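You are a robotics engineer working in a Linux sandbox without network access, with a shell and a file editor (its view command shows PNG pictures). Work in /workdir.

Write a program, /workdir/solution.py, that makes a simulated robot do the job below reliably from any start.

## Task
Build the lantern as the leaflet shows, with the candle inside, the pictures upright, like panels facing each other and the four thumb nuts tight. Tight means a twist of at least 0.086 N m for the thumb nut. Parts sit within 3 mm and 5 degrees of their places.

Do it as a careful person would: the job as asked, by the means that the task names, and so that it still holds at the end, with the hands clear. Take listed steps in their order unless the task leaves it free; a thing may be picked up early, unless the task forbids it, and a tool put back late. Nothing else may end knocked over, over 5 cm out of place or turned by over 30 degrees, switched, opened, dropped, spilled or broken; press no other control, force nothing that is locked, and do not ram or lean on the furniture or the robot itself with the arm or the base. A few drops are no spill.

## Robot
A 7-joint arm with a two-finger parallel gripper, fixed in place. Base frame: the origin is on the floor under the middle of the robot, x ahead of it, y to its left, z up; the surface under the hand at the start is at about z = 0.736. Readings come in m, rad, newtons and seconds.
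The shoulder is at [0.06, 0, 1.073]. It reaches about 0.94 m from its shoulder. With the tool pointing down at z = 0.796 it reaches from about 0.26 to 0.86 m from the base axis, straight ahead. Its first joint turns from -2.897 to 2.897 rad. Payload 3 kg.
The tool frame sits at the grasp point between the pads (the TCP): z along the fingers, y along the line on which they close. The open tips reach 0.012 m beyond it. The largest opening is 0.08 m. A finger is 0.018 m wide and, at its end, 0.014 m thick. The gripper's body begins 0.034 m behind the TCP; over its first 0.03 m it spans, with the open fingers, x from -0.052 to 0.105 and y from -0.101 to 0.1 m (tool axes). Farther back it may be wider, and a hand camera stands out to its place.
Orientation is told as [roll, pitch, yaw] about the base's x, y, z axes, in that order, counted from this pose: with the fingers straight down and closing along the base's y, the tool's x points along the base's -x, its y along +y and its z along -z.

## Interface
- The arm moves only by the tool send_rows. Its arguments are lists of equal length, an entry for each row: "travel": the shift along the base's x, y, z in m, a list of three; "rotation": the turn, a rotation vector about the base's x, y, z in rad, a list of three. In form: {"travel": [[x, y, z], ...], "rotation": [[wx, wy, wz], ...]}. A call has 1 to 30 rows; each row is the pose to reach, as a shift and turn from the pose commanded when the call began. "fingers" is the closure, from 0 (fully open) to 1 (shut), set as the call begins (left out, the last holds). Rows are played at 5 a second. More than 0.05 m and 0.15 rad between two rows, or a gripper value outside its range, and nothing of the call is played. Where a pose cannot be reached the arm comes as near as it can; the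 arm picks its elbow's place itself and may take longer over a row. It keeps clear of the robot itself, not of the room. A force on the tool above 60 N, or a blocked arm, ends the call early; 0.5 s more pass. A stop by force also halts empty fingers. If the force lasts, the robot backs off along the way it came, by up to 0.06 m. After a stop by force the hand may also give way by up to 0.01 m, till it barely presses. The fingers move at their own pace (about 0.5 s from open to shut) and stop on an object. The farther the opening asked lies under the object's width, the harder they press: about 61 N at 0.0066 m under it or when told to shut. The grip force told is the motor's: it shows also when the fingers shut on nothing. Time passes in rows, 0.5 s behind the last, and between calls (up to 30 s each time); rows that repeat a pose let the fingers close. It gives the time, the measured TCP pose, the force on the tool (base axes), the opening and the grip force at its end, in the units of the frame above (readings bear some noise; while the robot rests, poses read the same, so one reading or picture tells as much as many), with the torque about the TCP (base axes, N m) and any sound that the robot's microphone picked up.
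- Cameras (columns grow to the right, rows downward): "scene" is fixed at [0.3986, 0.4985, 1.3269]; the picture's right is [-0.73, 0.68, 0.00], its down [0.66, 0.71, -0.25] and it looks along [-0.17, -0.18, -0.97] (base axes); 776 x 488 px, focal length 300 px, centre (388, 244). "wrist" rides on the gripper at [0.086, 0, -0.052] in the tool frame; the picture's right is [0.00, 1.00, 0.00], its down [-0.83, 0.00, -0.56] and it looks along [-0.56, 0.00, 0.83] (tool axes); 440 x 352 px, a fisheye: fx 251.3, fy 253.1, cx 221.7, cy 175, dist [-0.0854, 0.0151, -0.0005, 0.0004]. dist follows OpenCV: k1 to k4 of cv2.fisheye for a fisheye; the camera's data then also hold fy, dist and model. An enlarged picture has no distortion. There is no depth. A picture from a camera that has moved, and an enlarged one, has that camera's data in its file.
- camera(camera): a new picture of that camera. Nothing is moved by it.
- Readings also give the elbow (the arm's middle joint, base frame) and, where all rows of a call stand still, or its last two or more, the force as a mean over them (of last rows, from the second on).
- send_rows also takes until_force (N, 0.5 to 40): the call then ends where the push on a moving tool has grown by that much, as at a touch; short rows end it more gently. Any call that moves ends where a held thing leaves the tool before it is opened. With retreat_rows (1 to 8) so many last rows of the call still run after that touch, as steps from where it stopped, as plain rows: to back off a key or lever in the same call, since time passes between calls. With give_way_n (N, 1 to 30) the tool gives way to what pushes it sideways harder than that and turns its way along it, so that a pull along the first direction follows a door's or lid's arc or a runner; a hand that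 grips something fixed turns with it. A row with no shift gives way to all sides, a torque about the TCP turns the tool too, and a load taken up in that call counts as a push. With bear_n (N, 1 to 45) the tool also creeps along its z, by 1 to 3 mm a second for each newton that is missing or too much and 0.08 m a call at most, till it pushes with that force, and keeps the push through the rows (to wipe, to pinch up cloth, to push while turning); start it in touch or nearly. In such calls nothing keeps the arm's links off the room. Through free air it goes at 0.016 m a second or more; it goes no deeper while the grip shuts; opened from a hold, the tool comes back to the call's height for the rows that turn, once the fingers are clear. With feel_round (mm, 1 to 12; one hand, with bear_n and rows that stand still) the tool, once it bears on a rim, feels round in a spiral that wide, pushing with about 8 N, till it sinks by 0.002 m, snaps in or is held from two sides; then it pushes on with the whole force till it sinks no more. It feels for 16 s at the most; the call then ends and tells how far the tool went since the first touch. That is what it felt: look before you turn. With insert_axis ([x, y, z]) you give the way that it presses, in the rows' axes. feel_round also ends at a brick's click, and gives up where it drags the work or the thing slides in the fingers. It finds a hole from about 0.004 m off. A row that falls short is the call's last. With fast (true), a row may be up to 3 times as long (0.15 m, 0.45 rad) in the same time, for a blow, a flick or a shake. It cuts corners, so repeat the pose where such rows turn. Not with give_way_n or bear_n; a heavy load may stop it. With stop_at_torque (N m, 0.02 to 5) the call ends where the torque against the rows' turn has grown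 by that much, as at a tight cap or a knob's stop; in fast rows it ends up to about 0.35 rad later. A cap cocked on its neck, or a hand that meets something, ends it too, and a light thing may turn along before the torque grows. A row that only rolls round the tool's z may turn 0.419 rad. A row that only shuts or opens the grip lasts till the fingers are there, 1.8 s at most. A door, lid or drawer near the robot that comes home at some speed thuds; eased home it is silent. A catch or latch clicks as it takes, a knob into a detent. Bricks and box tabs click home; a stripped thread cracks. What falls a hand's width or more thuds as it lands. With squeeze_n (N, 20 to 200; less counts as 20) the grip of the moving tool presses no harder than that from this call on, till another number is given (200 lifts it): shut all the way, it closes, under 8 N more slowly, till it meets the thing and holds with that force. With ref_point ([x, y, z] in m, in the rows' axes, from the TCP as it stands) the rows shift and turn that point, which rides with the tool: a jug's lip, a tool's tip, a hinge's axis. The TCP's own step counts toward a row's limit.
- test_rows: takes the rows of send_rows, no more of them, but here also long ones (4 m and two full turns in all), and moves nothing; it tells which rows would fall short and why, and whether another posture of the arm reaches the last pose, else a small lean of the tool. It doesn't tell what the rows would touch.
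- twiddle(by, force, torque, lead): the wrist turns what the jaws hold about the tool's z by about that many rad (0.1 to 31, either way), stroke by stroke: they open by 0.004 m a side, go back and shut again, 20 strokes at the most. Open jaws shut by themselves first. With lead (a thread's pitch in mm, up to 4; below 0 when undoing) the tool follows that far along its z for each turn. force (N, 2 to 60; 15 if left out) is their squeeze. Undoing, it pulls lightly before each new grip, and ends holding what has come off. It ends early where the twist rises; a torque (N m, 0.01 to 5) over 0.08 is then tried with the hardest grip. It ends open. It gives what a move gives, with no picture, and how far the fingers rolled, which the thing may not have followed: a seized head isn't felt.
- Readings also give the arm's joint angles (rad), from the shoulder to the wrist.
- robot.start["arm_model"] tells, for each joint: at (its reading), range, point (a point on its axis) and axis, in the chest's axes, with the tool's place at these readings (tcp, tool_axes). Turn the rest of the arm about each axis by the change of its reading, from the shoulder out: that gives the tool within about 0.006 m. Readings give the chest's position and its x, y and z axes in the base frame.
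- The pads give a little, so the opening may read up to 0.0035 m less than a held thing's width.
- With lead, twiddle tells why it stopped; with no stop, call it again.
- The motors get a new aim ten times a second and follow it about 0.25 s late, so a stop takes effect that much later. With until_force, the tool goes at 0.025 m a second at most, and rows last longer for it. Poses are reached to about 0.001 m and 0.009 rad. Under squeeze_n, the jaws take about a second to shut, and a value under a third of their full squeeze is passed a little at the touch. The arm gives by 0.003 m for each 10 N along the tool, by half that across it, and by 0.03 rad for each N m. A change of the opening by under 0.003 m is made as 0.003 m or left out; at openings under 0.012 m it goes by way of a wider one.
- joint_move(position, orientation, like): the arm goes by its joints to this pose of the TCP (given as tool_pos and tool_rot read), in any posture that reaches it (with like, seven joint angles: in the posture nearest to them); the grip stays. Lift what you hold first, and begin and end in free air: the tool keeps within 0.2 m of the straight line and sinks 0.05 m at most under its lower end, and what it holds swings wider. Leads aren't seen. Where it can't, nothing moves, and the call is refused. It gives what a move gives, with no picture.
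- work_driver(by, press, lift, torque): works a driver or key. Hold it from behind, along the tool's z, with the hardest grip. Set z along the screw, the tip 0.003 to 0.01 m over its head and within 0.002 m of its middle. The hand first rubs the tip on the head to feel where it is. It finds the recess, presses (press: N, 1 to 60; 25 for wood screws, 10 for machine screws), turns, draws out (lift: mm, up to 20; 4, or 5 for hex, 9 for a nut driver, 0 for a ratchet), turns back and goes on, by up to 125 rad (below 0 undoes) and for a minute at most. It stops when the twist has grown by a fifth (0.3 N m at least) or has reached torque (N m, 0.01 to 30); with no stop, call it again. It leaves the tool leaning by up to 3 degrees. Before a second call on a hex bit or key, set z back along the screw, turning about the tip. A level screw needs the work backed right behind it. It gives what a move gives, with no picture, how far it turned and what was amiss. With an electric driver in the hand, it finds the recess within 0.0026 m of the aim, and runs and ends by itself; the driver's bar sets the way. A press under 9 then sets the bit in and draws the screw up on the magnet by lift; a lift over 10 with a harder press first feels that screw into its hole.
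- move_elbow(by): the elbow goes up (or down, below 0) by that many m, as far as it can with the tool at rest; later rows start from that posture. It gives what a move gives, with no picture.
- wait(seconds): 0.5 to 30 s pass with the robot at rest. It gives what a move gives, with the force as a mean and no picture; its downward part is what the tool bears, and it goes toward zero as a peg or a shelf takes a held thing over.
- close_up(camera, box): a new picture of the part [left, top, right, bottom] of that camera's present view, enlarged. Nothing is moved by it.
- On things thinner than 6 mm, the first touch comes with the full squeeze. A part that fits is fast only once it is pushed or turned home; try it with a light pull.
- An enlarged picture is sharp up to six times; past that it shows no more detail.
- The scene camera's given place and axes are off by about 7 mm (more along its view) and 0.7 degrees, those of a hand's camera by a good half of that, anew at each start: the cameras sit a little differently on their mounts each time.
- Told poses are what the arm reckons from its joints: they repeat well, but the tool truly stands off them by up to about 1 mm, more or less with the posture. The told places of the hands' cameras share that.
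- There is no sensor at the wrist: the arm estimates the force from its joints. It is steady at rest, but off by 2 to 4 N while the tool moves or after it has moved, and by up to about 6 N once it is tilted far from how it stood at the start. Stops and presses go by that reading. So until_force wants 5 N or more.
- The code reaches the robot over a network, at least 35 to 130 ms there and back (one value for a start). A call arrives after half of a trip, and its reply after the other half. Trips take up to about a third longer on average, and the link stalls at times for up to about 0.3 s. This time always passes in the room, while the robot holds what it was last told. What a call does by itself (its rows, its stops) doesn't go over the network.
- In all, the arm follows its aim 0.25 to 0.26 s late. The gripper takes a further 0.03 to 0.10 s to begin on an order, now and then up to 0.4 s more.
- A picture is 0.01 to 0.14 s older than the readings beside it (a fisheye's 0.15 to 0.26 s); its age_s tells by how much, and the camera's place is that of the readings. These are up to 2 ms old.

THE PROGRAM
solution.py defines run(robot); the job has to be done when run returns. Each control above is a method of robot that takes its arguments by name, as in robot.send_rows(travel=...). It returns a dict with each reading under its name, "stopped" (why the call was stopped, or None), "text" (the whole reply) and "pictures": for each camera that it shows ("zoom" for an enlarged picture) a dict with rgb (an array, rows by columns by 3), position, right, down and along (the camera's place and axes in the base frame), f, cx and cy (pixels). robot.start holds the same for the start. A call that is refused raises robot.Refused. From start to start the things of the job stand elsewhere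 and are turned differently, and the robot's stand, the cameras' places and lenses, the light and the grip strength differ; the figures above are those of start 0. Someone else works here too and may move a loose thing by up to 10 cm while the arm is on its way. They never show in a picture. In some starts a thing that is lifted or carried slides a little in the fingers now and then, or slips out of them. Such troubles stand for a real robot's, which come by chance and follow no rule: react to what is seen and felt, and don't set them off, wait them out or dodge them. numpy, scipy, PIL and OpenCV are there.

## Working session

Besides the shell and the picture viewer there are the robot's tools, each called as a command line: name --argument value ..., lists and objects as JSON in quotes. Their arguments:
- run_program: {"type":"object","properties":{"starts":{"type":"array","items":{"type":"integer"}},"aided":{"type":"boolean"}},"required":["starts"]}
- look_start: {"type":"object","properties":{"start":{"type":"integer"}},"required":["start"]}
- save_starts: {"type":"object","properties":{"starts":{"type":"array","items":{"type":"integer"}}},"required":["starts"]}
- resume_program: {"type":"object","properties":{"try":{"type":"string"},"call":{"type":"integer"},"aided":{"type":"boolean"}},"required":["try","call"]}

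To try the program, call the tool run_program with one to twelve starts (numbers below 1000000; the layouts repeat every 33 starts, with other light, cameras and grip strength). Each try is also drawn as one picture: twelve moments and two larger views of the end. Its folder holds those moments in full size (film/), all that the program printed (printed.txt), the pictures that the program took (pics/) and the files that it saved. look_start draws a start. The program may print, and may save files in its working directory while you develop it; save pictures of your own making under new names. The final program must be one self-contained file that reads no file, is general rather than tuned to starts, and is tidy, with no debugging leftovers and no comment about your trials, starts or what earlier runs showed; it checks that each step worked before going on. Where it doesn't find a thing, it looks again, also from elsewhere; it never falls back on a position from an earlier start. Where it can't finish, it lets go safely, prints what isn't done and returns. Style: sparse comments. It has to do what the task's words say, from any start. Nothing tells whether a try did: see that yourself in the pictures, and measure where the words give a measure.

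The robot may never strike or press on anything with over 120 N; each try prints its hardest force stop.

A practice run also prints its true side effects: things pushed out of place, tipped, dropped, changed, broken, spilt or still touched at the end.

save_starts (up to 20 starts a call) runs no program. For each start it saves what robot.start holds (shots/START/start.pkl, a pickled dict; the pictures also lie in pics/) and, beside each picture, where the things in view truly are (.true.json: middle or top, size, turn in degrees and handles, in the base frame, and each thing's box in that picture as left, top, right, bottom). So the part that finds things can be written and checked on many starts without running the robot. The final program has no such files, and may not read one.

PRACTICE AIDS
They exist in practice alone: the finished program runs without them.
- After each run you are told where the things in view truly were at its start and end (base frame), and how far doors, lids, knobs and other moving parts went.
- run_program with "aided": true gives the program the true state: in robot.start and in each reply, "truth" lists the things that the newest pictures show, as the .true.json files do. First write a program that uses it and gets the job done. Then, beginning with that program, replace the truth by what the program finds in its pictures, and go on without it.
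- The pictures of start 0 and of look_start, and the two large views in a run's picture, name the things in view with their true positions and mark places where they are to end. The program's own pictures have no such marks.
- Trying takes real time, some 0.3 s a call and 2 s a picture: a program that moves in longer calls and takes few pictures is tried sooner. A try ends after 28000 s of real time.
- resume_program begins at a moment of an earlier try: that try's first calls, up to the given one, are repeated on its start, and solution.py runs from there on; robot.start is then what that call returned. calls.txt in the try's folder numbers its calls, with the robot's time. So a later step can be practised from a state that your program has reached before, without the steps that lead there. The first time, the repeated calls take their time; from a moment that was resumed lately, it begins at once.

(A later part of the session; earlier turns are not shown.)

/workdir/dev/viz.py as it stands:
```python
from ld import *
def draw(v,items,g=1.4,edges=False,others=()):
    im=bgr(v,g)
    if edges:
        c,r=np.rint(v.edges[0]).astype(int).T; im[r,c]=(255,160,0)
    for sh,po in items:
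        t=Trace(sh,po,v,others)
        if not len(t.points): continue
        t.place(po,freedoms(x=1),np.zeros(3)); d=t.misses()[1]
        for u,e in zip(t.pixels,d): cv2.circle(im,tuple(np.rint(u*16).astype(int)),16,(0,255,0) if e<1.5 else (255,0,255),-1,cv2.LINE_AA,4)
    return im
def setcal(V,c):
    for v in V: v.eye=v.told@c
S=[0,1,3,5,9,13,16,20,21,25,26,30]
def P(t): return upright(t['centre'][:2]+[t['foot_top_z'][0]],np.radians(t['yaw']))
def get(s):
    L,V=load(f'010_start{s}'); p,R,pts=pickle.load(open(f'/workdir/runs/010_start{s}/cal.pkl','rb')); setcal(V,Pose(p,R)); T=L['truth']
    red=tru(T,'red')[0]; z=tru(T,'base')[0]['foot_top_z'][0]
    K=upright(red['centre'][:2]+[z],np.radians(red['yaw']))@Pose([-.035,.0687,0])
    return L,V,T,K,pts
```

```bash
cd /workdir; cat src/40_room.py src/45_scene.py
```

```text
# ---------------------------------------------------------------- obstacles

CLUTTER_HEIGHT, LEAFLET_HEIGHT = 0.06, 0.275
MARGINS = np.array([0.002, 0.004, 0.008, 0.014, 0.022, 0.034])


def top_view(chart, views, z, known):
    """The median colour of each cell where no known thing hides it."""
    points, stack = chart.points(z), []
    for view in views:
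        picture = view.smooth.copy()
        finger = FINGER.corners + [0, view.opening / 2, 0]
        solids = [view.tool.out(finger), view.tool.out(finger * [1, -1, 1])]
        for corners in solids + [pose.out(corners) for shape, pose in known for corners, _ in shape.solids]:
            outline = cv2.convexHull(np.int32(np.clip(view.project(corners), -2000, 2000)))
            cv2.fillConvexPoly(picture, outline, [np.nan] * 3)
            cv2.polylines(picture, [outline], True, [np.nan] * 3, 9)
        stack.append(cv2.remap(picture, np.float32(chart.layer(view.project(points))), None, cv2.INTER_NEAREST,
                               borderValue=[np.nan] * 3))
    stack = np.sort(stack, 0)
    return np.take_along_axis(stack, np.isfinite(stack).sum(0)[None] // 2, 0)[0]


def large_parts(mask, area):
    _, label, stats, _ = cv2.connectedComponentsWithStats(np.uint8(mask), connectivity=4)
    return (stats[label, cv2.CC_STAT_AREA] * CELL ** 2 > area) & (label > 0)


def morph(mask, operation, radius):
    return cv2.morphologyEx(np.uint8(mask), operation, disc(radius)) > 0


def table_and_clutter(chart, views, z, known):
    """Each cell's distance from the table's edge, and a mask of the things that are not part of the kit."""
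    colour = np.log(top_view(chart, views, z, known) + 8)
    tone = np.dstack([colour[..., 0] - colour[..., 1], colour[..., 2] - colour[..., 1], colour.mean(2) / 3])
    slope = norm(np.dstack(np.gradient(cv2.GaussianBlur(tone, (3, 3), 0.7), axis=(0, 1))))
    under = morph(sum(chart.patch(pose.out(shape.corners)) for shape, pose in known), cv2.MORPH_DILATE, 0.012)
    plain = large_parts(morph((slope < 0.022) | under, cv2.MORPH_OPEN, 0.004), 0.006)
    wood = np.nanmedian(tone[plain & morph(under, cv2.MORPH_DILATE, 0.03)], 0)
    wooden = large_parts(morph((norm((tone - wood)[..., :2]) < 0.1) | under, cv2.MORPH_OPEN, 0.004), 0.02) & ~under
    hull = cv2.approxPolyDP(cv2.convexHull(np.float32(chart.points(z)[wooden.ravel(), :2])), 0.003, True)[:, 0]
    sides = [(a, (b - a) @ [[0, 1], [-1, 0]]) for a, b in zip(hull, np.roll(hull, -1, 0))]
    start, inward = max(sides, key=lambda side: norm(side[1]) * (side[0] @ side[1] > 0))
    inland = chart.layer((chart.points(z)[:, :2] - start) @ unit(inward))
    return inland, morph(morph((inland > 0.02) & ~plain, cv2.MORPH_OPEN, 0.008), cv2.MORPH_CLOSE, 0.014)


def leaflet_heights(chart, points, rack):
    """The leaflet is the sloping plane through most of the points behind the rack."""
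    local = rack.into(points)
    points, best = points[(local[:, 2] > 0.01) & (norm(local[:, :2]) > 0.1) & (local[:, 1] > 0)], []
    for a, b, c in points[np.random.default_rng(0).integers(max(len(points), 1), size=(300 * (len(points) > 0), 3))]:
        normal = unit(np.cross(b - a, c - a))
        if 0.1 < abs(normal[2]) < 0.8:
            best = max(best, points[np.abs((points - a) @ normal) < 0.002], key=len)
    if len(best) < 40:
        raise Trouble("the leaflet was not found")
    slope = np.linalg.lstsq(best * [1, 1, 0] + UP, best[:, 2] - rack.p[2], rcond=None)[0]
    return np.float32(chart.layer(np.clip(chart.points(1) @ slope + 0.004, 0, LEAFLET_HEIGHT)))


def box_points(low, high, spacing):
    points = grid(*[np.linspace(a, b, int((b - a) / spacing) + 2) for a, b in zip(low, high)])
    return points[np.any(np.isclose(points, low) | np.isclose(points, high), 1)]


FINGER_POINTS = np.vstack([box_points([-0.009, 0, -0.004], [0.009, 0.014, 0.012], 0.005),
                           box_points([-0.0105, 0.004, -0.014], [0.0105, 0.021, -0.004], 0.006),
                           box_points([-0.0105, 0.008, -0.034], [0.0105, 0.027, -0.014], 0.007)])
HAND_POINTS = np.vstack([box_points([-0.021, -0.102, -0.055], [0.021, 0.102, -0.034], 0.008),
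                         box_points([-0.032, -0.104, -0.125], [0.032, 0.104, -0.055], 0.009),
                         box_points([0.071, -0.014, -0.093], [0.106, 0.014, -0.055], 0.008),
                         box_points([0.032, -0.006, -0.093], [0.071, 0.006, -0.06], 0.008),
                         box_points([-0.052, -0.017, -0.088], [-0.032, 0.017, -0.053], 0.008),
                         box_points([-0.03, -0.09, -0.17], [0.03, 0.09, -0.125], 0.015),
                         *[circle(0.045, z, 30) for z in np.arange(-0.115, -0.18, -0.012)],
                         *[circle(0.06, z, 20) for z in np.arange(-0.18, -0.3, -0.02)]])


class Room:
    """A height map of the table with all that stands on it, grown by each of the margins."""

    def __init__(self, chart, z, fixed, things):
        self.chart, self.z, self.heights = chart, z, fixed.copy()
        for corners in [pose.out(corners) for shape, pose in things for corners, _ in shape.solids]:
            self.heights = np.maximum(self.heights, chart.patch(corners) * np.float32(corners[:, 2].max() - z))
        tops = np.where(self.heights > 0, self.heights, np.float32(-1))
        self.layers = np.array([cv2.dilate(tops, disc(m)) + np.float32(z + 0.7 * m) for m in MARGINS])

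    def clearance(self, tool, opening, load=np.zeros((0, 3))):
        finger = FINGER_POINTS + [0, opening / 2, 0]
        points = tool.out(np.vstack([HAND_POINTS, finger, finger * [1, -1, 1], load]))
        clear = np.all(self.chart.read(self.layers, points) < points[:, 2], 1)
        return min(MARGINS[clear].max(initial=0), points[:len(HAND_POINTS), 2].min() - self.z)


# ---------------------------------------------------------------- what stands where

SURE, LIKELY = 0.55, 0.47


class Thing:
    def __init__(self, name, shape, pose, host=None):
        self.name, self.shape, self.pose, self.host = name, shape, pose, host

    @property
    def standing(self):
        return self.pose.tilt < 0.3

    @property
    def middle(self):
        return self.pose.out(self.shape.middle)

    @property
    def corners(self):
        return self.pose.out(self.shape.corners)


def on_its_side(shape):
    return Pose([0, shape.middle[2], shape.corners[:, 1].max()], turn([QUARTER, 0, 0]))


RESTS = {FULL_RACK: [(Pose(), 2 * np.pi)], RACK: [(Pose(), 2 * np.pi)], BASE: [(Pose(), QUARTER)], ROOF: [(Pose(), QUARTER)],
         CANDLE: [(Pose(), 0.01), (on_its_side(CANDLE), 2 * np.pi)], NUT: [(on_its_side(NUT), 2 * np.pi), (Pose(), 0.01)],
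         POST: [(on_its_side(POST), np.pi), (Pose(), QUARTER)], PANEL: [(on_its_side(PANEL), np.pi)]}


def sliding(shape, pose, distance, dz=0.0):
    """The freedoms of a thing that rests on a level surface."""
    standing = pose.tilt < 0.3
    lean = 0.03 * (standing and shape in (POST, PANEL))
    spin = min(0.3, distance / norm((pose.out(shape.corners) - pose.out(shape.middle))[:, :2]).max())
    return freedoms(distance, distance, dz, lean, lean, 0 if standing and shape in (NUT, CANDLE) else spin)


def red_spots(view, z):
    """Areas and places of the bright red patches in a picture."""
    red, green, blue = np.moveaxis(view.smooth + 3, -1, 0)
    mask = cv2.morphologyEx(np.uint8((red > 2.3 * np.maximum(green, blue)) & (red > 40)), cv2.MORPH_CLOSE, np.ones((15, 15)))
    _, _, stats, middles = cv2.connectedComponentsWithStats(mask)
    spots = view.on_level(middles[1:], z)
    areas = stats[1:, cv2.CC_STAT_AREA] * (view.eye.into(spots)[:, 2] / view.f) ** 2
    return [(area, spot) for area, spot in zip(areas, spots) if area > 0.0005 and norm(spot - SHOULDER) < 1]


def colour_at(points, views, others=()):
    colours = [view.colours(points[in_sight(view, points, others)]) for view in views]
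    return np.median(np.vstack(colours + [np.ones(3)]), 0)


def looks_brassy(place, views):
    red, green, blue = colour_at(place + circle(0.004, 0, 8), views)
    return green > 1.45 * blue and 0.5 < green / red < 1.15


def camera_over(place, yaw, pitch):
    tool = tool_pose([0, 0, 0], yaw, heading(yaw + QUARTER) * pitch)
    tool = tool.shifted(place - tool.out(MOUNT.p))
    outward, distance = heading(bearing(tool.p - SHOULDER)), norm((tool.p - SHOULDER)[:2])
    return within_reach(tool.shifted(outward * (0.02 + max(0, 0.38 - distance)))).shifted(-0.02 * outward)


def turnable(yaw, place):
    middle = bearing(place - SHOULDER) + ROLL_MIDDLE
    return middle + np.clip(wrap(yaw - middle), -2.5, 2.5)


class Scene:
    VIEWPOINTS = [(-0.21, -0.16, 0.1), (-0.19, 0.13, 0.1), (0.05, 0.2, 0.1), (0.22, 0.11, 0.1), (0.19, -0.16, 0.1), (0, -0.06, 0.3)]
    TILES = [(45, 25, 235, 215), (208, 25, 398, 215), (125, 140, 319, 325)]

    def __init__(self, arm):
        self.arm, self.z, self.things = arm, 0.736, []
        rack, views = self.find_rack()
        self.middle, self.facing = rack.out([0.11, -0.1, 0]), rack.yaw
        self.chart = Chart(self.middle, 0.48)
        self.views = views = views + self.survey(self.middle)
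        arm.shut(30)
        pads_view = arm.look(arm.tool.out(PADS.points.mean(0)), 0.022)
        pads_view.opening = 0.08
        arm.correction, points = calibrate(views, pads_view)
        for view in views:
            view.eye = view.told @ arm.correction
        for _ in range(2):
            guesses = hunt(FULL_RACK, Pose(), 2 * np.pi, views, self.chart, self.z, 3)
            rack = best_of(fit(FULL_RACK, g, views, sliding(RACK, g, 0.006, 0.012), step=0.002, tries=2) for g in guesses)[0]
            self.z = rack.p[2]
        self.rack = self.add("rack", RACK, rack)
        self.posts = [self.add("post", POST, rack @ place, self.rack) for place in RACK_POSTS]
        self.panels = [self.add("panel", PANEL, rack @ place, self.rack) for place in RACK_PANELS]
        for part in self.posts + self.panels:
            part.pose = self.match(part, part.pose, 0.003)[0]
        face = grid([-0.03, 0.03], [0], [0.09, 0.1, 0.11])
        self.panels.sort(key=lambda p: np.divide(*colour_at(p.pose.out(face), views, self.shapes(p))[1::-1]))
        self.base, self.roof, self.candle = self.add("base", BASE), self.add("roof", ROOF), self.add("candle", CANDLE)
        self.nuts = [self.add("nut", NUT) for _ in RODS]
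        for group in [self.base], [self.roof], [self.candle], self.nuts:
            self.find(group, self.middle)
            self.z = self.base.pose.p[2]
        self.inland, clutter = table_and_clutter(self.chart, views, self.z + 0.006, self.shapes())
        self.fixed = np.maximum(leaflet_heights(self.chart, points, rack), np.float32(clutter * CLUTTER_HEIGHT))

    def add(self, name, shape, pose=None, host=None):
        self.things.append(Thing(name, shape, pose, host))
        return self.things[-1]

    def move(self, thing, pose):
        for other in self.things:
            if other.host is thing:
                other.pose = pose @ thing.pose.inv() @ other.pose
        thing.pose = pose

    def shapes(self, *without):
        return [(thing.shape, thing.pose) for thing in self.things if thing.pose and thing not in without]

    def room(self, *without):
        return Room(self.chart, self.z, self.fixed, self.shapes(*without))

    def gaps(self, *without, site=None):
        """Each cell's distance from the nearest obstacle; a site is kept free for the base."""
        taken = self.room(*without).heights + (self.chart.patch(site.out(BASE.corners * 1.15)) if site else 0)
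        return cv2.distanceTransform(np.uint8(taken == 0), cv2.DIST_L2, 5) * CELL

    def free_spots(self, thing, radius, site):
        """Open places on the table, each with a cost."""
        steps = np.arange(-0.28, 0.29, 0.02)
        places = grid(self.middle[0] + steps, self.middle[1] + steps, [self.z])
        gap, inland = self.chart.read(self.gaps(thing, site=site), places), self.chart.read(self.inland, places)
        cost = 0.02 / np.clip(gap, 0.01, 0.09) + 0.04 / np.clip(inland, 0.01, 0.15)
        cost += 2 * norm(places - thing.middle) + 2 * norm(places - (site or self.base.pose).p)
        cost += 8 * np.maximum(0, norm((places - SHOULDER)[:, :2]) - 0.78)
        order = [i for i in np.argsort(cost) if min(gap[i], inland[i]) > radius]
        return [(places[i], cost[i] - cost[order[0]]) for i in order]

    def find_rack(self):
        """Looks along the table for the red panels, then checks that they stand in the rack."""
        arm, spots = self.arm, []
        ahead = bearing(arm.tool.p - SHOULDER)
        arm.glide(arm.aim.at_height(self.z + 0.35))
        for sweep in ([0, 0.7, -0.7], [-1.4, -0.35, 0.35, 1.4]):
            for yaw in np.clip(ahead + np.array(sweep), -1.9, 1.9):
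                place = SHOULDER + 0.44 * heading(yaw) + 0.02 * UP
                halfway = arm.aim.turned(UP * (yaw - bearing(arm.aim.p - SHOULDER)) / 2, SHOULDER)
                arm.glide(halfway, tool_pose(place, yaw, -0.2 * heading(yaw + QUARTER)))
                spots += red_spots(arm.shoot([70, 40, 374, 250]), self.z + 0.08)
            for _, spot in sorted(spots, key=lambda s: -s[0])[:4]:
                views = []
                for yaw in bearing(spot - SHOULDER) + np.array([-0.7, 0.7]):
                    arm.glide(camera_over(spot + 0.36 * UP - 0.17 * heading(yaw), yaw, 0.3))
                    views.append(arm.look(spot, 0.22))
                fits = [fit(FULL_RACK, guess, [view], freedoms(0.008, 0.008, 0.015, rz=0.05), step=0.003, tries=2)
                        for view in views for guess in hunt(FULL_RACK, Pose(), 2 * np.pi, [view], Chart(spot, 0.28), self.z, 12)]
                pose, share = best_of(fits)
                if share > 0.55:
                    return pose, views
        raise Trouble("the rack was not found")

    def survey(self, middle):
        views, around = [], upright(middle, self.facing).at_height(self.z)
        self.arm.glide(self.arm.aim.at_height(self.z + 0.36))
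        for x, y, pitch in self.VIEWPOINTS:
            place = around.out([x, y, 0.43])
            self.arm.glide(camera_over(place, turnable(bearing(middle - place), place), pitch))
            views += [self.arm.shoot(tile) for tile in self.TILES]
        return views

    def match(self, thing, guess, distance, tries=2):
        """Fits a thing to the last survey, with all that it carries."""
        others = [(t.shape, guess @ thing.pose.inv() @ t.pose if t.host is thing else t.pose)
                  for t in self.things if t.pose and t is not thing]
        free = sliding(thing.shape, guess, distance, 0.003 * (thing.shape is BASE))
        return fit(thing.shape, guess, self.views, free, others, thing.shape.middle, step=0.0018, tries=tries)

    def sightings(self, thing, resting, period, z):
        """Fitted poses of things like this one in the last survey."""
        shape, found = thing.shape, []
        for guess in hunt(shape, resting, period, self.views, self.chart, z, 300 if shape is NUT else 6):
            middle, turns = guess.out(shape.middle), [0]
            if self.taken(middle, thing) or any(share > 0.5 and norm(p.out(shape.middle) - middle) < 0.014 for p, share in found):
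                continue
            if shape is NUT:
                middle, turns = guess.out(UP * NUT_RADIUS), np.arange(0, period, 0.63)
                if not looks_brassy(middle, self.views) or self.match(thing, guess, 0.004, 1)[1] < 0.33:
                    continue
            elif shape in (BASE, RACK) and thing.pose:
                turns = [np.rint(wrap(thing.pose.yaw - guess.yaw) / QUARTER) * QUARTER]
            found.append(best_of(self.match(thing, guess.turned(UP * yaw, middle), 0.005, 1 + (len(turns) == 1)) for yaw in turns))
        return found

    def taken(self, point, thing):
        others = [t for t in self.things if t.pose and t is not thing and t.host is not thing]
        return any(t.shape.holds(t.pose.into(point), 0.001) for t in others)

    def find(self, things, near):
        """Locates like things, with new surveys from other places if need be."""
        missing, roof = list(things), self.roof.pose
        levels = [self.z] + [self.z + BOARD, self.z + PLATE] * (things[0].shape in (NUT, CANDLE, POST))
        levels += [roof.p[2] + ROOF_PLATE] if roof and self.roof.host else []
        for place in [None, near + 0.05 * heading(self.facing), *(self.middle + circle(0.14, 0, 3))]:
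            if place is not None:
                self.views = self.survey(place)
            found = []
            for z, (resting, period) in itertools.product(levels, RESTS[things[0].shape]):
                found += self.sightings(missing[0], resting, period, z)
                if sum(share > SURE for _, share in found) >= len(missing):
                    break
            for pose, share in sorted(found, key=lambda f: -f[1]):
                if missing and share > LIKELY and not self.taken(pose.out(things[0].shape.middle), missing[0]):
                    missing[0].host = None
                    self.move(missing.pop(0), pose)
            if not missing:
                return
        raise Trouble(f"a {missing[0].name} was not found")

    def look_again(self, held):
        self.views = self.survey(self.middle)
        for thing in self.things:
            if thing is not held and thing.host is not self.base:
                pose, share = self.match(thing, thing.pose, 0.006)
                if share > SURE:
                    self.move(thing, pose)
                else:
                    self.find([thing], thing.middle)
```

```bash
cd /workdir; cat src/50_hand.py src/60_build.py
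```

```text
# ---------------------------------------------------------------- picking and placing

TURNS = np.arange(24) * np.pi / 12
GRIP_HEIGHT = {POST: POST_LENGTH - 0.008, PANEL: PANEL_HEIGHT - 0.009, ROOF: 0.036, CANDLE: 0.039, NUT: 0.0145, BASE: 0.148}
SIDE_GRIP = {POST: POST_LENGTH - 0.02, CANDLE: 0.03, NUT: 0.01}
WIDTH = {POST: 0.02, PANEL: 0.003, ROOF: 0.023, CANDLE: 0.038, NUT: 0.017, BASE: 0.006}
SLACK = 0.014
TCP = np.zeros((1, 3))


def span(shape, grip):
    """How far the jaws must be apart to go round a thing."""
    return 2 * np.abs(grip.into(shape.corners)[:, 1]).max() if shape is NUT else WIDTH[shape]


def grip_at(point, yaw, tilt):
    return tool_pose(point, yaw, heading(yaw + QUARTER) * tilt)


def top_grips(shape, most_tilt):
    """Tool poses in the frame of a standing thing, each with a cost."""
    yaws = {POST: TURNS[::6], PANEL: TURNS[::12], ROOF: TURNS[::6]}.get(shape, TURNS)
    tilts = np.arange(-most_tilt, most_tilt + 0.01, 0.1)
    return [(grip_at(UP * GRIP_HEIGHT[shape], yaw, tilt), 2 * abs(tilt)) for yaw in yaws for tilt in tilts]


def side_grips(shape, slants, skews=(0,)):
    """Grips of a lying thing; with a positive slant and no skew the hand comes from over its top end."""
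    grips, lying = [], on_its_side(shape)
    for side, slant, skew in grid([1, -1], slants, skews):
        along = SIDE_GRIP[shape] + 0.007 * np.sin(slant) * (skew == 0) + 0.002 * np.sin(skew) ** 2
        tool = grip_at(lying.out(UP * along), bearing(side * lying.axis) + skew, side * slant)
        lowest = 0.012 * np.cos(slant) + 0.009 * abs(np.sin(slant)) + 0.002
        grips.append((lying.inv() @ tool.at_height(max(tool.p[2], lowest)), 0.3 * (skew != 0) + 0.5 * abs(np.sin(2 * skew))))
    return grips


def rod_grips():
    return [(tool_pose(rod + UP * GRIP_HEIGHT[BASE], bearing(rod) + side, heading(bearing(rod) + QUARTER) * lean), abs(lean - 0.05))
            for rod in RODS for side in (QUARTER, -QUARTER) for lean in (0.05, 0.1, 0.15)]


def strain(room, tool, opening, rise=0.04):
    """How awkward a tool pose is; infinite if the arm cannot take it and go up from there."""
    cost = effort(tool)
    clearance = room.clearance(tool, opening) if cost < np.inf else 0
    if clearance < MARGINS[0]:
        return np.inf
    return 0.004 / clearance + max(cost, effort(tool.raised(rise))) + 0.3 * (np.pi - tool.tilt) ** 2


class Hand:
    def __init__(self, arm, scene):
        self.arm, self.scene = arm, scene
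        self.held, self.grip = None, None
        self.doubts, self.dice = 0, np.random.default_rng(0)

    def travel(self, goal):
        """Goes up, across and down to the goal, no higher than it must."""
        arm, start = self.arm, self.arm.aim
        if norm((goal.p - start.p)[:2]) < 0.006 and norm(turn_of(goal.R @ start.R.T)) < 0.05:
            return arm.glide(goal)
        room, routes = self.scene.room(self.held), []
        load = self.grip.out(np.vstack([self.held.shape.points, self.held.shape.corners])) if self.held else TCP
        straight, aside = between(start, goal, 0.01), unit(np.cross(UP, goal.p - start.p))
        for offset in (0, 0.04, -0.04, 0.08, -0.08) if self.held is self.scene.base else (0,):
            via = straight[len(straight) // 2].shifted(offset * aside)
            path = between(start, via, 0.02) + between(via, goal, 0.02)
            z = max(start.p[2], goal.p[2], room.z + 0.05)
            while z < room.z + 0.36 and any(room.clearance(pose.at_height(z), arm.opening, load) < 0.014 for pose in path):
                z += 0.01
            routes.append((z + 0.1 * abs(offset), [pose.at_height(z) for pose in ([start, via, goal] if offset else [start, goal])]))
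        arm.glide(*min(routes, key=lambda route: route[0])[1], goal)
        arm.raise_elbow()

    def plan(self, thing, grips, goals, rise=0.04, then=()):
        """The best grip of a thing and the best of its goals, where one of the later grips should work."""
        room, opening = self.scene.room(thing), WIDTH[thing.shape] + SLACK
        if thing is self.held:
            picks = [(0, self.grip.inv())]
        else:
            picks = [(cost + self.doubts * self.dice.random() / 4 + strain(room, thing.pose @ grip, span(thing.shape, grip) + SLACK), grip)
                     for grip, cost in grips]

        @cache
        def outlook(goal):
            return min(4, min((cost + strain(room, goal @ grip, opening) for grip, cost in then), default=0))

        goals, least, best = sorted(goals, key=lambda g: g[1]), np.inf, None
        for pick, grip in sorted(picks, key=lambda p: p[0])[:24]:
            for goal, cost in goals:
                if pick + cost + 0.15 >= least:
                    break
                total = pick + cost + strain(room, goal @ grip, opening - 0.004, rise)
                if total < least and total + outlook(goal) < least:
                    least, best = total + outlook(goal), (grip, goal)
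        return best

    def take(self, thing, grip):
        arm, shape = self.arm, thing.shape
        if thing is self.held:
            return
        arm.open_to(span(shape, grip) + SLACK)
        self.travel((thing.pose @ grip).raised(0.04))
        free = sliding(shape, thing.pose, 0.006)
        pose, share = fit(shape, thing.pose, [arm.look(thing.corners)], free, self.scene.shapes(thing), shape.middle)
        if share < LIKELY:
            raise Trouble(f"the {thing.name} is not where it was")
        self.scene.move(thing, pose)
        arm.align((pose @ grip).raised(0.032), TCP, 0.0008)
        if arm.lower((pose @ grip).p[2]) and arm.tool.p[2] > (pose @ grip).p[2] + 0.002:
            raise Trouble(f"the hand met something at the {thing.name}")
        arm.shut(40 if shape is CANDLE else 200)
        if not WIDTH[shape] - 0.002 < arm.opening < span(shape, grip) + 0.004:
            raise Trouble(f"the fingers missed the {thing.name}")
        self.held, self.grip, thing.host = thing, arm.locate().inv() @ pose, None

    def sense_grip(self):
        """Measures how the held thing sits, allowing for a slide in the fingers."""
        arm, shape = self.arm, self.held.shape
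        views, pivot = [arm.look((arm.tool @ self.grip).out(shape.corners), 0.012).in_hand()], self.grip.into(TCP[0])
        rocking = np.array([0.015, 0.03, 0.03]) * (shape not in (NUT, CANDLE))
        grip, share = fit(shape, self.grip, views, freedoms(0.002, 0.001, 0.002, *rocking), pivot=pivot, step=0.001)
        wide = freedoms(0.004, 0.002, 0.005, 0.15, 0.3, 0.6 * (abs(grip.axis[2]) < 0.9)) if shape is NUT else \
            freedoms(0.008, 0.001, 0.012, 0.15 * (shape is BASE), 0.25)
        slid = fit(shape, grip, views, wide, pivot=pivot, step=0.0015, tries=8)[0]
        slid, slid_share = fit(shape, slid, views, freedoms(0.001, 0.001, 0.001, *rocking), pivot=pivot, step=0.001)
        if max(share, slid_share) < 0.4:
            raise Trouble(f"the {self.held.name} slipped")
        self.grip = slid if slid_share > share + 0.06 else grip
        self.held.pose = arm.tool @ self.grip

    def let_go(self):
        self.held.pose = self.arm.locate() @ self.grip
        self.arm.open_to(self.arm.opening + SLACK - 0.004)
        self.held = None

    def withdraw(self):
        self.arm.glide(self.arm.aim.raised(0.04), step=0.015)

    def set_down(self, goal):
        arm, thing = self.arm, self.held
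        self.travel((goal @ self.grip.inv()).raised(0.02))
        self.sense_grip()
        tool = goal @ self.grip.inv()
        arm.glide(tool.raised(0.01))
        arm.lower(tool.p[2] - 0.0005, 15)
        self.let_go()
        thing.pose = upright(goal.p, goal.yaw).at_height(self.scene.z) if thing.standing else goal
        self.withdraw()

    def plan_move(self, thing, site):
        shape, options = thing.shape, []
        spots = self.scene.free_spots(thing, norm(shape.corners[:, :2]).max() + 0.02, site)[:80]
        from_top = top_grips(shape, 0.1)[::4] if shape in (NUT, CANDLE) else top_grips(shape, 0)
        if thing.standing:
            options.append((top_grips(shape, 0.6), Pose(), from_top))
        elif shape is CANDLE:
            options.append((side_grips(shape, [0.4, 0.57, 0.7, 0.85]), Pose(UP * 0.003, turn([0.15, 0, 0])), from_top))
        if shape in SIDE_GRIP and (thing is self.held or not thing.standing):
            skews = TURNS[:12] if shape is NUT else [0]
            options.append((side_grips(shape, np.arange(-0.76, 0.8, 0.19), skews), on_its_side(shape), side_grips(shape, [0.4, 0.57])))
        for grips, resting, then in options:
            plan = self.plan(thing, grips, [(upright(place, yaw) @ resting, cost) for place, cost in spots for yaw in TURNS[::2]], then=then)
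            if plan:
                return plan
        return None

    def move_one(self, things, site=None):
        """Brings one of these things to an open place where it is easier to take."""
        for thing in [self.held] if self.held else things:
            plan = self.plan_move(thing, site)
            if plan:
                self.take(thing, plan[0])
                return self.set_down(plan[1])
        raise Trouble(f"there is no way to move the {things[0].name}")

    def take_one(self, things, goals, rise):
        """Takes one of some like things in a grip that suits one of the goals, and tells which goal."""
        shape = things[0].shape
        lying = side_grips(shape, np.arange(0, 0.8, 0.19)) if shape in (NUT, POST) else []
        for _ in range(5):
            for thing in [self.held] if self.held else things:
                plan = self.plan(thing, top_grips(shape, 0.4) if thing.standing else lying, [(goal, 0) for goal in goals], rise)
                if plan:
                    self.take(thing, plan[0])
                    return plan[1]
            self.move_one(things)
        raise Trouble(f"there is no way to fit the {things[0].name}")


# ---------------------------------------------------------------- the assembly

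POST_TOP = SEAT + POST_LENGTH
ROOF_TOP = POST_TOP + ROOF_PLATE
PITCH, THREAD = 0.001, 0.0055
EASY_REACH = 0.775
ENTRY = {CANDLE: PLATE - SEAT, POST: ROD_TOP - SEAT, PANEL: POST_TOP - PLATE, ROOF: ROD_TOP - POST_TOP, NUT: ROD_TOP - ROOF_TOP - THREAD}
LEADS = {PANEL: PANEL_HALF * [[1, 0, 0], [-1, 0, 0]], ROOF: RODS}


class Builder:
    def __init__(self, arm, scene):
        self.arm, self.scene, self.hand = arm, scene, Hand(arm, scene)

    def look_at_base(self, spots=()):
        base = self.scene.base
        return [self.arm.look(base.corners)] + [self.arm.look(base.pose.out(spot), 0.025) for spot in spots]

    def measure_base(self, views):
        base = self.scene.base
        pose, share = fit(BASE, base.pose, views, freedoms(0.003, 0.003, 0.002, 0.002, 0.002, 0.02), self.scene.shapes(base), UP * 0.1)
        if share < LIKELY:
            raise Trouble("the base is not where it was")
        self.scene.move(base, pose)

    def measure_grooves(self, place):
        """The pose of a panel whose edges lie in the grooves of the two posts next to that place."""
        mouths = []
        for end in place.out(LEADS[PANEL]):
            post = min(self.scene.posts, key=lambda p: norm(p.pose.p - end))
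            view = self.arm.look(post.pose.out(UP * POST_LENGTH), 0.024)
            pose, share = fit(POST, post.pose, [view], freedoms(0.002, 0.002, rz=0.08), self.scene.shapes(post), step=0.0008)
            if share < LIKELY:
                raise Trouble("a post is not in its place")
            post.pose = pose
            mouths.append(min(pose.out(circle(0.0085, POST_LENGTH, 4)), key=lambda mouth: norm(mouth - place.p)))
        return upright(np.mean(mouths, 0), bearing(mouths[0] - mouths[1])).at_height(place.p[2])

    def target(self, slot):
        """Where the held part must go, from new pictures of the part and its place."""
        arm, hand, base = self.arm, self.hand, self.scene.base
        shape = hand.held.shape
        hover = (base.pose @ slot @ hand.grip.inv()).raised(ENTRY[shape] + 0.014)
        spots, views = [slot.p + UP * ENTRY[shape]], []
        if shape is ROOF:
            hover = hover.shifted(-0.04 * hover.R[:, 0])
            spots = sorted(RODS + UP * ROD_TOP, key=lambda rod: norm(base.pose.out(rod) - hover.out(MOUNT.p)))[:2]
        if hover.axis[2] > -0.9:
            hand.travel(hover.raised(0.05))
            views = self.look_at_base(spots)
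        hand.travel(hover)
        hand.sense_grip()
        self.measure_base(views + self.look_at_base(spots))
        if shape is PANEL:
            return self.measure_grooves(base.pose @ slot)
        return upright(base.pose.out(slot.p + UP * ENTRY[shape]), (base.pose @ slot).yaw).raised(-ENTRY[shape])

    def slide_in(self, z):
        arm = self.arm
        for _ in range(5):
            arm.lower(z - 0.001)
            height = arm.tool.p[2]
            if height - z < 0.002:
                return True
            arm.feel(3)
            if height - arm.tool.p[2] < 0.0015:
                break
        return False

    def install(self, things, slots):
        """Puts one of these things into one of these equivalent poses on the base."""
        arm, hand, base, shape = self.arm, self.hand, self.scene.base, things[0].shape
        loose = [thing for thing in things if thing.host is not base]
        slot = base.pose.inv() @ hand.take_one(loose, [base.pose @ slot for slot in slots], ENTRY[shape] + 0.016)
        thing = hand.held
        for _ in range(4):
            tool = self.target(slot) @ hand.grip.inv()
            arm.align(tool.raised(ENTRY[shape] + 0.005), hand.grip.out(LEADS.get(shape, TCP)), 0.0004)
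            if self.slide_in(tool.p[2]):
                break
            arm.glide(arm.aim.at_height(tool.p[2] + ENTRY[shape] + 0.014), step=0.015)
        else:
            raise Trouble(f"the {thing.name} does not go in")
        hand.let_go()
        thing.pose, thing.host = base.pose @ slot, base
        hand.withdraw()
        if shape is not NUT:
            self.check(thing)

    def check(self, thing):
        free = sliding(thing.shape, thing.pose, 0.002, 0.005)
        pose, share = fit(thing.shape, thing.pose, [self.arm.look(thing.corners)], free, self.scene.shapes(thing), thing.shape.middle)
        if share < 0.35 or norm(pose.out(thing.shape.middle) - thing.middle) > 0.003:
            thing.pose, thing.host = pose, None
            raise Trouble(f"the {thing.name} does not sit right")

    def centre_on(self, nut):
        """Puts the open jaws round a nut on its stud, and tells its height over the roof."""
        arm, base = self.arm, self.scene.base
        if norm((arm.tool.p - nut.pose.out(UP * GRIP_HEIGHT[NUT])) * [1, 1, 0.4]) > 0.006:
            arm.open_to(WIDTH[NUT] + SLACK)
            self.hand.travel(tool_pose(nut.pose.out(UP * 0.05), bearing(nut.pose.p - SHOULDER) + ROLL_MIDDLE))
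        pose, share = fit(NUT, nut.pose.raised(-0.002), [arm.look(nut.corners, 0.012)], freedoms(0.004, 0.004, 0.005), step=0.0008)
        if share < 0.35:
            raise Trouble("a nut is not on its stud")
        tool = tool_pose(pose.out(UP * GRIP_HEIGHT[NUT]), yaw_and_lean(arm.aim)[0])
        arm.align(tool, TCP, 0.0006)
        return base.pose.into(pose.p)[2] - ROOF_TOP

    def follow_lantern(self, nut):
        """Measures by its roof how far the lantern has turned along with a nut."""
        roof, base = self.scene.roof, self.scene.base
        views = [self.arm.shoot(Scene.TILES[i]) for i in range(3)]
        pose, share = fit(ROOF, roof.pose, views, freedoms(0.003, 0.003, rz=0.25), self.scene.shapes(roof), roof.pose.into(nut.pose.p))
        angle = wrap(pose.yaw - roof.pose.yaw)
        self.scene.move(base, base.pose.turned(UP * angle, nut.pose.p))
        return abs(angle)

    def tighten(self, rod):
        arm = self.arm
        nut = min(self.scene.nuts, key=lambda n: norm(self.scene.base.pose.into(n.pose.p) - rod - UP * ROD_TOP))
        for force in (20, 20, 20, 25, 25, 30, 30):
            turns = self.centre_on(nut) / PITCH
            if not arm.twiddle(np.clip(2 * np.pi * turns + 5, 5, 24), force, 0.08, PITCH):
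                continue
            if self.centre_on(nut) > 0.002:
                arm.twiddle(-7, 30, 0.3, PITCH)
                continue
            torque = 0.17
            for _ in range(5):
                reached = arm.twiddle(0.2, 60, torque, PITCH)
                if self.follow_lantern(nut) > 0.05:
                    torque = 0.11
                if reached:
                    return self.hand.withdraw()
        raise Trouble("a nut does not come tight")

    def choose_site(self, small):
        """The best pose for the base with all its rods in easy reach."""
        scene, base = self.scene, self.scene.base
        gaps = cv2.distanceTransform(np.uint8(scene.room(base, *small).heights == 0), cv2.DIST_L2, 5) * CELL
        steps, rim, options = np.arange(-0.25, 0.25, 0.01), BASE.points[BASE.points[:, 2] == 0], []
        places = grid(scene.middle[0] + steps, scene.middle[1] + steps, [scene.z])
        for spin in np.arange(-0.8, 0.81, 0.1):
            frame = upright([0, 0, 0], base.pose.yaw + spin)
            gap, inland = (scene.chart.read(layer, places[:, None] + frame.out(rim)).min(1) for layer in (gaps, scene.inland))
            reach = norm((places[:, None] + frame.out(RODS) - SHOULDER)[..., :2])
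            cost = 0.015 / np.clip(gap, 1e-4, 0.05) + 0.008 / np.clip(inland + 0.005, 1e-4, 0.06) + 0.1 * abs(spin)
            cost += 40 * np.maximum(0, reach.max(1) - EASY_REACH + 0.005) + norm(places - base.pose.p)
            cost += sum(0.2 * (np.abs(frame.into(thing.middle - places)[:, :2]).max(1) < 0.1) for thing in small)
            options.append((cost.min(), frame.shifted(places[cost.argmin()])))
        return min(options, key=lambda option: option[0])[1]

    def bring_base(self):
        """Lifts the base nearer by one rod if the far rods are out of reach."""
        scene, hand, base = self.scene, self.hand, self.scene.base
        if hand.held is not base and norm((base.pose.out(RODS) - SHOULDER)[:, :2]).max() < EASY_REACH + 0.005:
            return
        small = [scene.candle] + scene.nuts
        site = self.choose_site([] if hand.held is base else small)
        while hand.held is not base:
            in_the_way = [thing for thing in small if thing is hand.held or np.abs(site.into(thing.corners)[:, :2]).max(1).min() < 0.082]
            if not in_the_way:
                break
            hand.move_one(in_the_way, site)
        plan = hand.plan(base, rod_grips(), [(site, 0)])
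        if not plan:
            raise Trouble("the base is out of reach")
        hand.take(base, plan[0])
        self.arm.glide(self.arm.aim.raised(0.025), step=0.01)
        hand.sense_grip()
        hand.set_down(site)
        self.measure_base(self.look_at_base())

    def steps(self):
        scene = self.scene
        yield "base", self.bring_base, ()
        yield "candle", self.install, ([scene.candle], [upright(UP * SEAT, yaw) for yaw in TURNS])
        rods = sorted(RODS, key=lambda rod: -norm(scene.base.pose.out(rod) - SHOULDER))
        for rod in rods:
            yield "posts", self.install, (scene.posts, [upright(rod + UP * SEAT, yaw) for yaw in TURNS[::6]])
        for pair, sides in (scene.panels[:2], TURNS[[0, 12]]), (scene.panels[2:], TURNS[[6, 18]]):
            for side in sides:
                yield "panels", self.install, (pair, [upright(0.052 * heading(side) + UP * PLATE, side + q) for q in (QUARTER, -QUARTER)])
        yield "roof", self.install, ([scene.roof], [upright(UP * POST_TOP, yaw) for yaw in TURNS[::6]])
        for rod in rods:
            yield "nuts", self.install, (scene.nuts, [upright(rod + UP * (ROOF_TOP + THREAD), yaw) for yaw in TURNS])
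            yield "nuts", self.tighten, (rod,)

    def recover(self):
        arm, hand = self.arm, self.hand
        arm.aim = arm.locate()
        if hand.held and arm.opening < WIDTH[hand.held.shape] / 2:
            hand.held.pose = (arm.tool @ hand.grip).at_height(self.scene.z)
            hand.held = None
        if not hand.held and arm.reply["finger_force"] > 3:
            arm.open_to(arm.opening + 0.01)
        self.scene.look_again(hand.held)

    def build(self):
        for name, action, arguments in self.steps():
            for attempt in range(5):
                try:
                    self.hand.doubts = attempt
                    if attempt:
                        self.recover()
                    action(*arguments)
                    break
                except Trouble as trouble:
                    reason = trouble
            else:
                raise Trouble(f"{name}: {reason}")
        self.arm.glide(self.arm.aim.raised(0.12))


def run(robot):
    arm = Arm(robot)
    Builder(arm, Scene(arm)).build()
```

```bash
cd /workdir; cat dev/hooks.py dev/off.py dev/t11.py dev/e0.py dev/sf.py
```

```text
import pickle as _pk, time as _tm, traceback as _tb, sys as _sys
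np.set_printoptions(suppress=True,linewidth=200,precision=4)
LOG=[]; FITS=[]; TAG=['']; _F=open('log.txt','w'); _T0=_tm.time(); NCALL=[0]; EXTRA={}
SHAPES=dict(BASE=BASE,POST=POST,ROOF=ROOF,CANDLE=CANDLE,NUT=NUT,PANEL=PANEL,RACK=RACK,FULL_RACK=FULL_RACK)
SHAPES.update({k:v for k,v in list(globals().items()) if isinstance(v,Shape)})
def log(*a): print('[%d %.0fs]'%(NCALL[0],_tm.time()-_T0),*a,file=_F,flush=True)
def mm(v): return np.round(np.array(v)*1e3,1).tolist()
def tru(T,n): return [x for x in T if n in x['name']]
_shoot=Arm.shoot
def _sh(self,box):
    v=_shoot(self,box); v.n=len(LOG)
    LOG.append(dict(jpg=cv2.imencode('.png',v.rgb)[1],f=v.f,cx=v.centre[0]+.5,cy=v.centre[1]+.5,position=v.told.p,right=v.told.R[:,0],down=v.told.R[:,1],along=v.told.R[:,2],opening=v.opening,tag=TAG[0],call=NCALL[0],box=list(box)))
    EXTRA['cal']=(self.correction.p,self.correction.R)
    return v
Arm.shoot=_sh
def _nm(s): return next((k for k,v in SHAPES.items() if v is s),None)
_fit=fit
def fit(shape,pose,views,free,others=(),pivot=(0,0,0),**k):
    r=_fit(shape,pose,views,free,others,pivot,**k); who=_sys._getframe(1).f_code.co_name
    if len(views)<8 and not who.startswith('<') and who!='find_rack':
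        FITS.append(dict(shape=_nm(shape),start=(pose.p,pose.R),pose=(r[0].p,r[0].R),share=r[1],views=[v.n for v in views],hand=norm(views[0].tool.p)==0,who=who,free=free,pivot=pivot,k=k,others=[(_nm(s),p.p,p.R) for s,p in others]))
        log('  fit#%d'%(len(FITS)-1),who,_nm(shape),'%.2f'%r[1],mm(r[0].out(pivot)-pose.out(pivot)),mm(turn_of(r[0].R@pose.R.T)))
    return r
class _Spy:
    def __init__(s,r):
        s._r=r; s.start=dict(r.start)
        if 'wrist' not in s.start.get('pictures',{}): s.start['pictures']={'wrist':_pk.load(open('/workdir/shots/0/start.pkl','rb'))['pictures']['wrist']}
    def __getattr__(s,n):
        f=getattr(s._r,n)
        if n in('start','Refused'): return f
        def g(**k):
            NCALL[0]+=1; r=f(**k)
            if 'tool_pos' in r:
                o={a:(round(b,3) if isinstance(b,float) else b) for a,b in k.items() if a not in('travel','rotation')}
                if (r['stopped'] and 'as much as was asked' not in r['stopped']) or n!='send_rows' or 'squeeze_n' in o or 'bear_n' in o: log('   ',n,o,'stop:',(r['stopped'] or '')[:(50 if 'until_force' in k else 250)],'F',r['contact_force'],'T',r['ft_torque'],'w',r['grip_width'],r['text'].split(']]')[-1][:400].replace('\n',' ') if not r['stopped'] and n!='twiddle' else '')
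                for key in r:
                    if key not in('stopped','text','time','tool_pos','tool_rot','contact_force','mean force','ft_torque','grip_width','finger_force','joint angles','elbow','truth','pictures','chest position','chest axes','strokes') and not key.startswith(('joints allow','stopped')): log('    KEY',key,r[key])
                if abs(r['joint angles'][2])>1.0: log('    q',r['joint angles'])
                EXTRA.setdefault('texts',[]).append((NCALL[0],r['text']))
            return r
        return g
def _trace(cls,name,show=None):
    if not hasattr(cls,name): return
    f=getattr(cls,name)
    def g(self,*a,**k):
        if not show: log(name,*[x.name for x in a if isinstance(x,Thing)])
        try: r=f(self,*a,**k)
        except Trouble as e:
            if not hasattr(e,'seen'): log('TROUBLE',name,e); e.seen=1
            raise
        if show: show(self,r,*a,**k)
        return r
    setattr(cls,name,g)
for _c in (Builder,Hand,Scene):
    for _n,_v in list(vars(_c).items()):
        if callable(_v) and _n not in('shapes','room','add','travel','plan','sense_grip','measure_base','__init__','load','free_spots','move','match','taken','sightings','let_go','withdraw','take_one','gaps','plan_move','look_at_base','steps','check','centre_on','follow_lantern','measure','loose','measure_grooves','target','slide_in','release'): _trace(_c,_n)
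def _s(self,r,goal,points,tolerance):
    if tolerance<.0007: log('    ALIGNED tool-axes',mm((self.tool.out(points)-goal.out(points))@goal.R),mm(turn_of(self.tool.R@goal.R.T)@goal.R)); self._g=(goal,points)
_trace(Arm,'align',_s)
def _m(self,r,z,*g,**k): log('    LOWER',r,'%.1f'%((self.tool.p[2]-z)*1e3),self.reply['contact_force'])
_trace(Arm,'lower',_m)
def _f(self,r,*g,**k):
    if hasattr(self,'_g'): goal,points=self._g; log('    FELT',mm((self.tool.out(points)-goal.out(points))@goal.R))
_trace(Arm,'feel',_f)
_trace(Builder,'centre_on',lambda s,r,*a: log('    GAP',mm(r)))
_trace(Scene,'sightings',lambda s,r,t,rest,per,z: log('    sight',t.name,'tilt %.1f dz %.3f'%(rest.tilt,z-s.z),[round(float(x[1]),2) for x in r]))
def _mt(s,r,t,*a):
    if _sys._getframe(2).f_code.co_name in('look_again','__init__'): log('    match',t.name,'%.2f'%r[1],mm(r[0].out(t.shape.middle)-t.middle))
_trace(Scene,'match',_mt)
def _dump(sc):
    d=dict(vars(sc)); d.pop('arm')
    class P(_pk.Pickler):
        def persistent_id(s,o): return _nm(o) if isinstance(o,Shape) else o.__name__ if any(o is c for c in (Thing,Pose,Chart)) else None
    with open('ck%d.pkl'%NCALL[0],'wb') as f: P(f).dump((d,sc.arm.correction,sc.arm.aim,{k:v for k,v in sc.arm.lens.items() if k!='rgb'}))
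def restore(robot,run,call):
    class U(_pk.Unpickler):
        def persistent_load(s,n): return globals()[n]
    d,cal,aim,lens=U(open('/workdir/runs/%s/ck%d.pkl'%(run,call),'rb')).load()
    a=Arm(robot); a.correction,a.aim,a.lens=cal,aim,lens; sc=Scene.__new__(Scene); vars(sc).update(d); sc.arm=a; NCALL[0]=call
    return Builder(a,sc)
def _ck(cls,name):
    f=getattr(cls,name)
    def g(self,*a,**k):
        _dump(self.scene); r=f(self,*a,**k); _dump(self.scene); return r
    setattr(cls,name,g)
for _n in('install','tighten','bring_base'): _ck(Builder,_n)
def _p(self,r,thing,*a,**k):
    log('  plan',thing.name,None if not r else 'tilt %.2f/%.2f clear %.3f/%.3f'%(np.pi-(thing.pose@r[0]).tilt,np.pi-(r[1]@r[0]).tilt,*[self.scene.room(thing).clearance(t@r[0],WIDTH[thing.shape]+.01) for t in(thing.pose,r[1])]))
_trace(Hand,'plan',_p)
_si=Scene.__init__
def _init(self,arm):
    _si(self,arm); T=arm.robot.start.get('truth')
    log('scene z %.4f'%self.z,'nuts',len(self.nuts),'cal',mm(arm.correction.p),mm(turn_of(arm.correction.R)))
    EXTRA['scene']=dict(z=self.z,middle=self.middle,facing=self.facing,fixed=self.fixed,inland=np.float32(self.inland),things=[(t.name,_nm(t.shape),t.pose.p,t.pose.R) for t in self.things])
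    if T: log('errors',[(t.name,round(float(1e3*min([norm(t.middle-x['centre']) for x in tru(T,t.name)],default=0)),1))[1] for t in self.things])
Scene.__init__=_init
_run=run
def main(robot): _run(robot)
def run(robot):
    try: main(_Spy(robot))
    except Exception as e: log(_tb.format_exc()); print('EXC',repr(e))
    finally: _pk.dump(dict(views=LOG,fits=FITS,truth=robot.start.get('truth'),**EXTRA),open('log.pkl','wb'))
from viz import *
SHAPES={k:v for k,v in list(globals().items()) if isinstance(v,Shape)}
def _nm(s): return next((k for k,v in SHAPES.items() if v is s),None)
def ck(path):
    class U(pickle.Unpickler):
        def persistent_load(s,n): return globals()[n]
    d,cal,aim,lens=U(open(path,'rb')).load(); sc=Scene.__new__(Scene); vars(sc).update(d); sc.arm=None; return sc
def dump(sc,path):
    d=dict(vars(sc)); d.pop('arm')
    class P(pickle.Pickler):
        def persistent_id(s,o): return _nm(o) if isinstance(o,Shape) else o.__name__ if any(o is c for c in (Thing,Pose,Chart)) else None
    with open(path,'wb') as f: P(f).dump((d,None,None,None))
def plot(sc,extra=()):
    h=sc.room().heights; im=cv2.applyColorMap(np.uint8(np.clip(np.sqrt(h/.28)*255,0,255)),cv2.COLORMAP_VIRIDIS); im[(sc.inland<0)&(h==0)]=0
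    c=tuple(int(v) for v in (SHOULDER[:2]-sc.chart.corner)/CELL)
    for r in (.38,.78): cv2.circle(im,c,int(r/CELL),(255,255,255),1)
    for pts in extra: cv2.polylines(im,[sc.chart.cells(pts)],True,(0,0,255),2)
    return im[::-1][40:-40,40:-40].copy()
if __name__=='__main__':
    for s in S:
        L,V,T,K,pts=get(s); setcal(V,Pose())
        class A:
            tool=Pose()
            def shut(s,n):pass
            def look(s,*a): return V[-1]
        Scene.find_rack=lambda s:(K,V[3:5]); Scene.survey=lambda s:V[5:-1]
        sc=Scene(A()); dump(sc,f'/workdir/scenes/{s}.pkl'); print(s,len(sc.nuts))
"""dry run of the planner on saved scenes"""
from off import *
def dry(sc):
    out=[]
    class A:
        aim=tool_pose(sc.middle+UP*.35,bearing(sc.middle)); opening=.03
        def glide(s,*g,**k):
            s.top=max(p.p[2] for p in g); s.short=max(norm(within_reach(p).p-p.p) for p in g); s.aim=g[-1]
            if s.short>.003: out.append('SHORT%.0f'%(s.short*1e3))
        def raise_elbow(s):pass
    a=A(); b=Builder(a,sc); h=b.hand
    def clr(t,tool): return sc.room(t).clearance(tool,WIDTH[t.shape]+.012)*1e3
    def take(t,g):
        a.opening=WIDTH[t.shape]+SLACK; h.travel((t.pose@g).raised(.04)); a.aim=t.pose@g; a.opening=WIDTH[t.shape]
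        out.append('%s(%.0f°,%.0f'%(t.name[:3],np.degrees(np.pi-a.aim.tilt),clr(t,a.aim))); h.held,h.grip,t.host=t,g.inv(),None
    def sd(goal):
        t=h.held; h.travel((goal@h.grip.inv()).raised(.02)); tool=goal@h.grip.inv()
        out.append('>%.0f°,%.0f h%.0f d%.0f %s)'%(np.degrees(np.pi-tool.tilt),clr(t,tool),(a.top-tool.p[2])*1e3,norm(goal.p-t.pose.p)*1e3,'up' if goal.tilt<.5 else 'LIE'))
        t.pose=upright(goal.p,goal.yaw).at_height(sc.z) if goal.tilt<.5 else goal; h.held=None; a.aim=tool.raised(.04)
    h.take=take; h.set_down=sd; h.sense_grip=lambda:0; b.measure_base=b.look_at_base=lambda *a:0
    im=None; old=sc.base.pose.out(SQUARE*.07)
    try:
        for name,act,args in b.steps():
            if name=='base': act(); im=plot(sc,[old])
            elif act==b.install:
                s=sc.base.pose.inv()@h.take_one([t for t in args[0] if t.host is not sc.base],[sc.base.pose@q for q in args[1]],ENTRY[args[0][0].shape]+.016); t=h.held; tool=sc.base.pose@s@h.grip.inv(); h.travel(tool.raised(ENTRY[t.shape]+.014))
                out.append('>%.0f°,%.0f)'%(np.degrees(np.pi-tool.tilt),clr(t,tool))); t.pose,t.host=sc.base.pose@s,sc.base; h.held=None; a.aim=tool.raised(.04)
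    except Trouble as e: out.append('TROUBLE %s'%e)
    import re
    return re.sub(r'(pos|pan|roo)\([026]°,(8|14|22|34)>[06]°,(8|14|22|34)\) ','',' '.join(out).replace(' >','>')),im if im is not None else plot(sc)
if __name__=='__main__':
    ims=[]; names=sys.argv[1:] or S
    for s in names:
        t=time.time(); o,im=dry(ck(f'/workdir/scenes/{s}.pkl')); print(s,round(time.time()-t),o); ims.append(im)
    mont(ims,4,'/workdir/v/a.png',.8,names)
"""sf.py RUN ids...: draws logged fits (vN = plain view N) into v/a.png"""
from viz import *
L,V=load(sys.argv[1]); ims=[];lab=[]
for a in sys.argv[2:]:
    if a[0]=='v': ims.append(bgr(V[int(a[1:])],1.4)); lab.append(a+' c%d'%V[int(a[1:])].meta['call']); continue
    f=L['fits'][int(a)]
    for n in f['views']:
        v=V[n].in_hand() if f['hand'] else V[n]
        ims.append(draw(v,[(globals()[f['shape']],Pose(*f['pose']))],1.6,others=[(globals()[s],Pose(p,R)) for s,p,R in f['others']])); lab.append('#%s v%d %.2f'%(a,n,f['share']))
mont(ims,min(4,len(ims)),'/workdir/v/a.png',1 if len(ims)<=4 else .9,lab)
```

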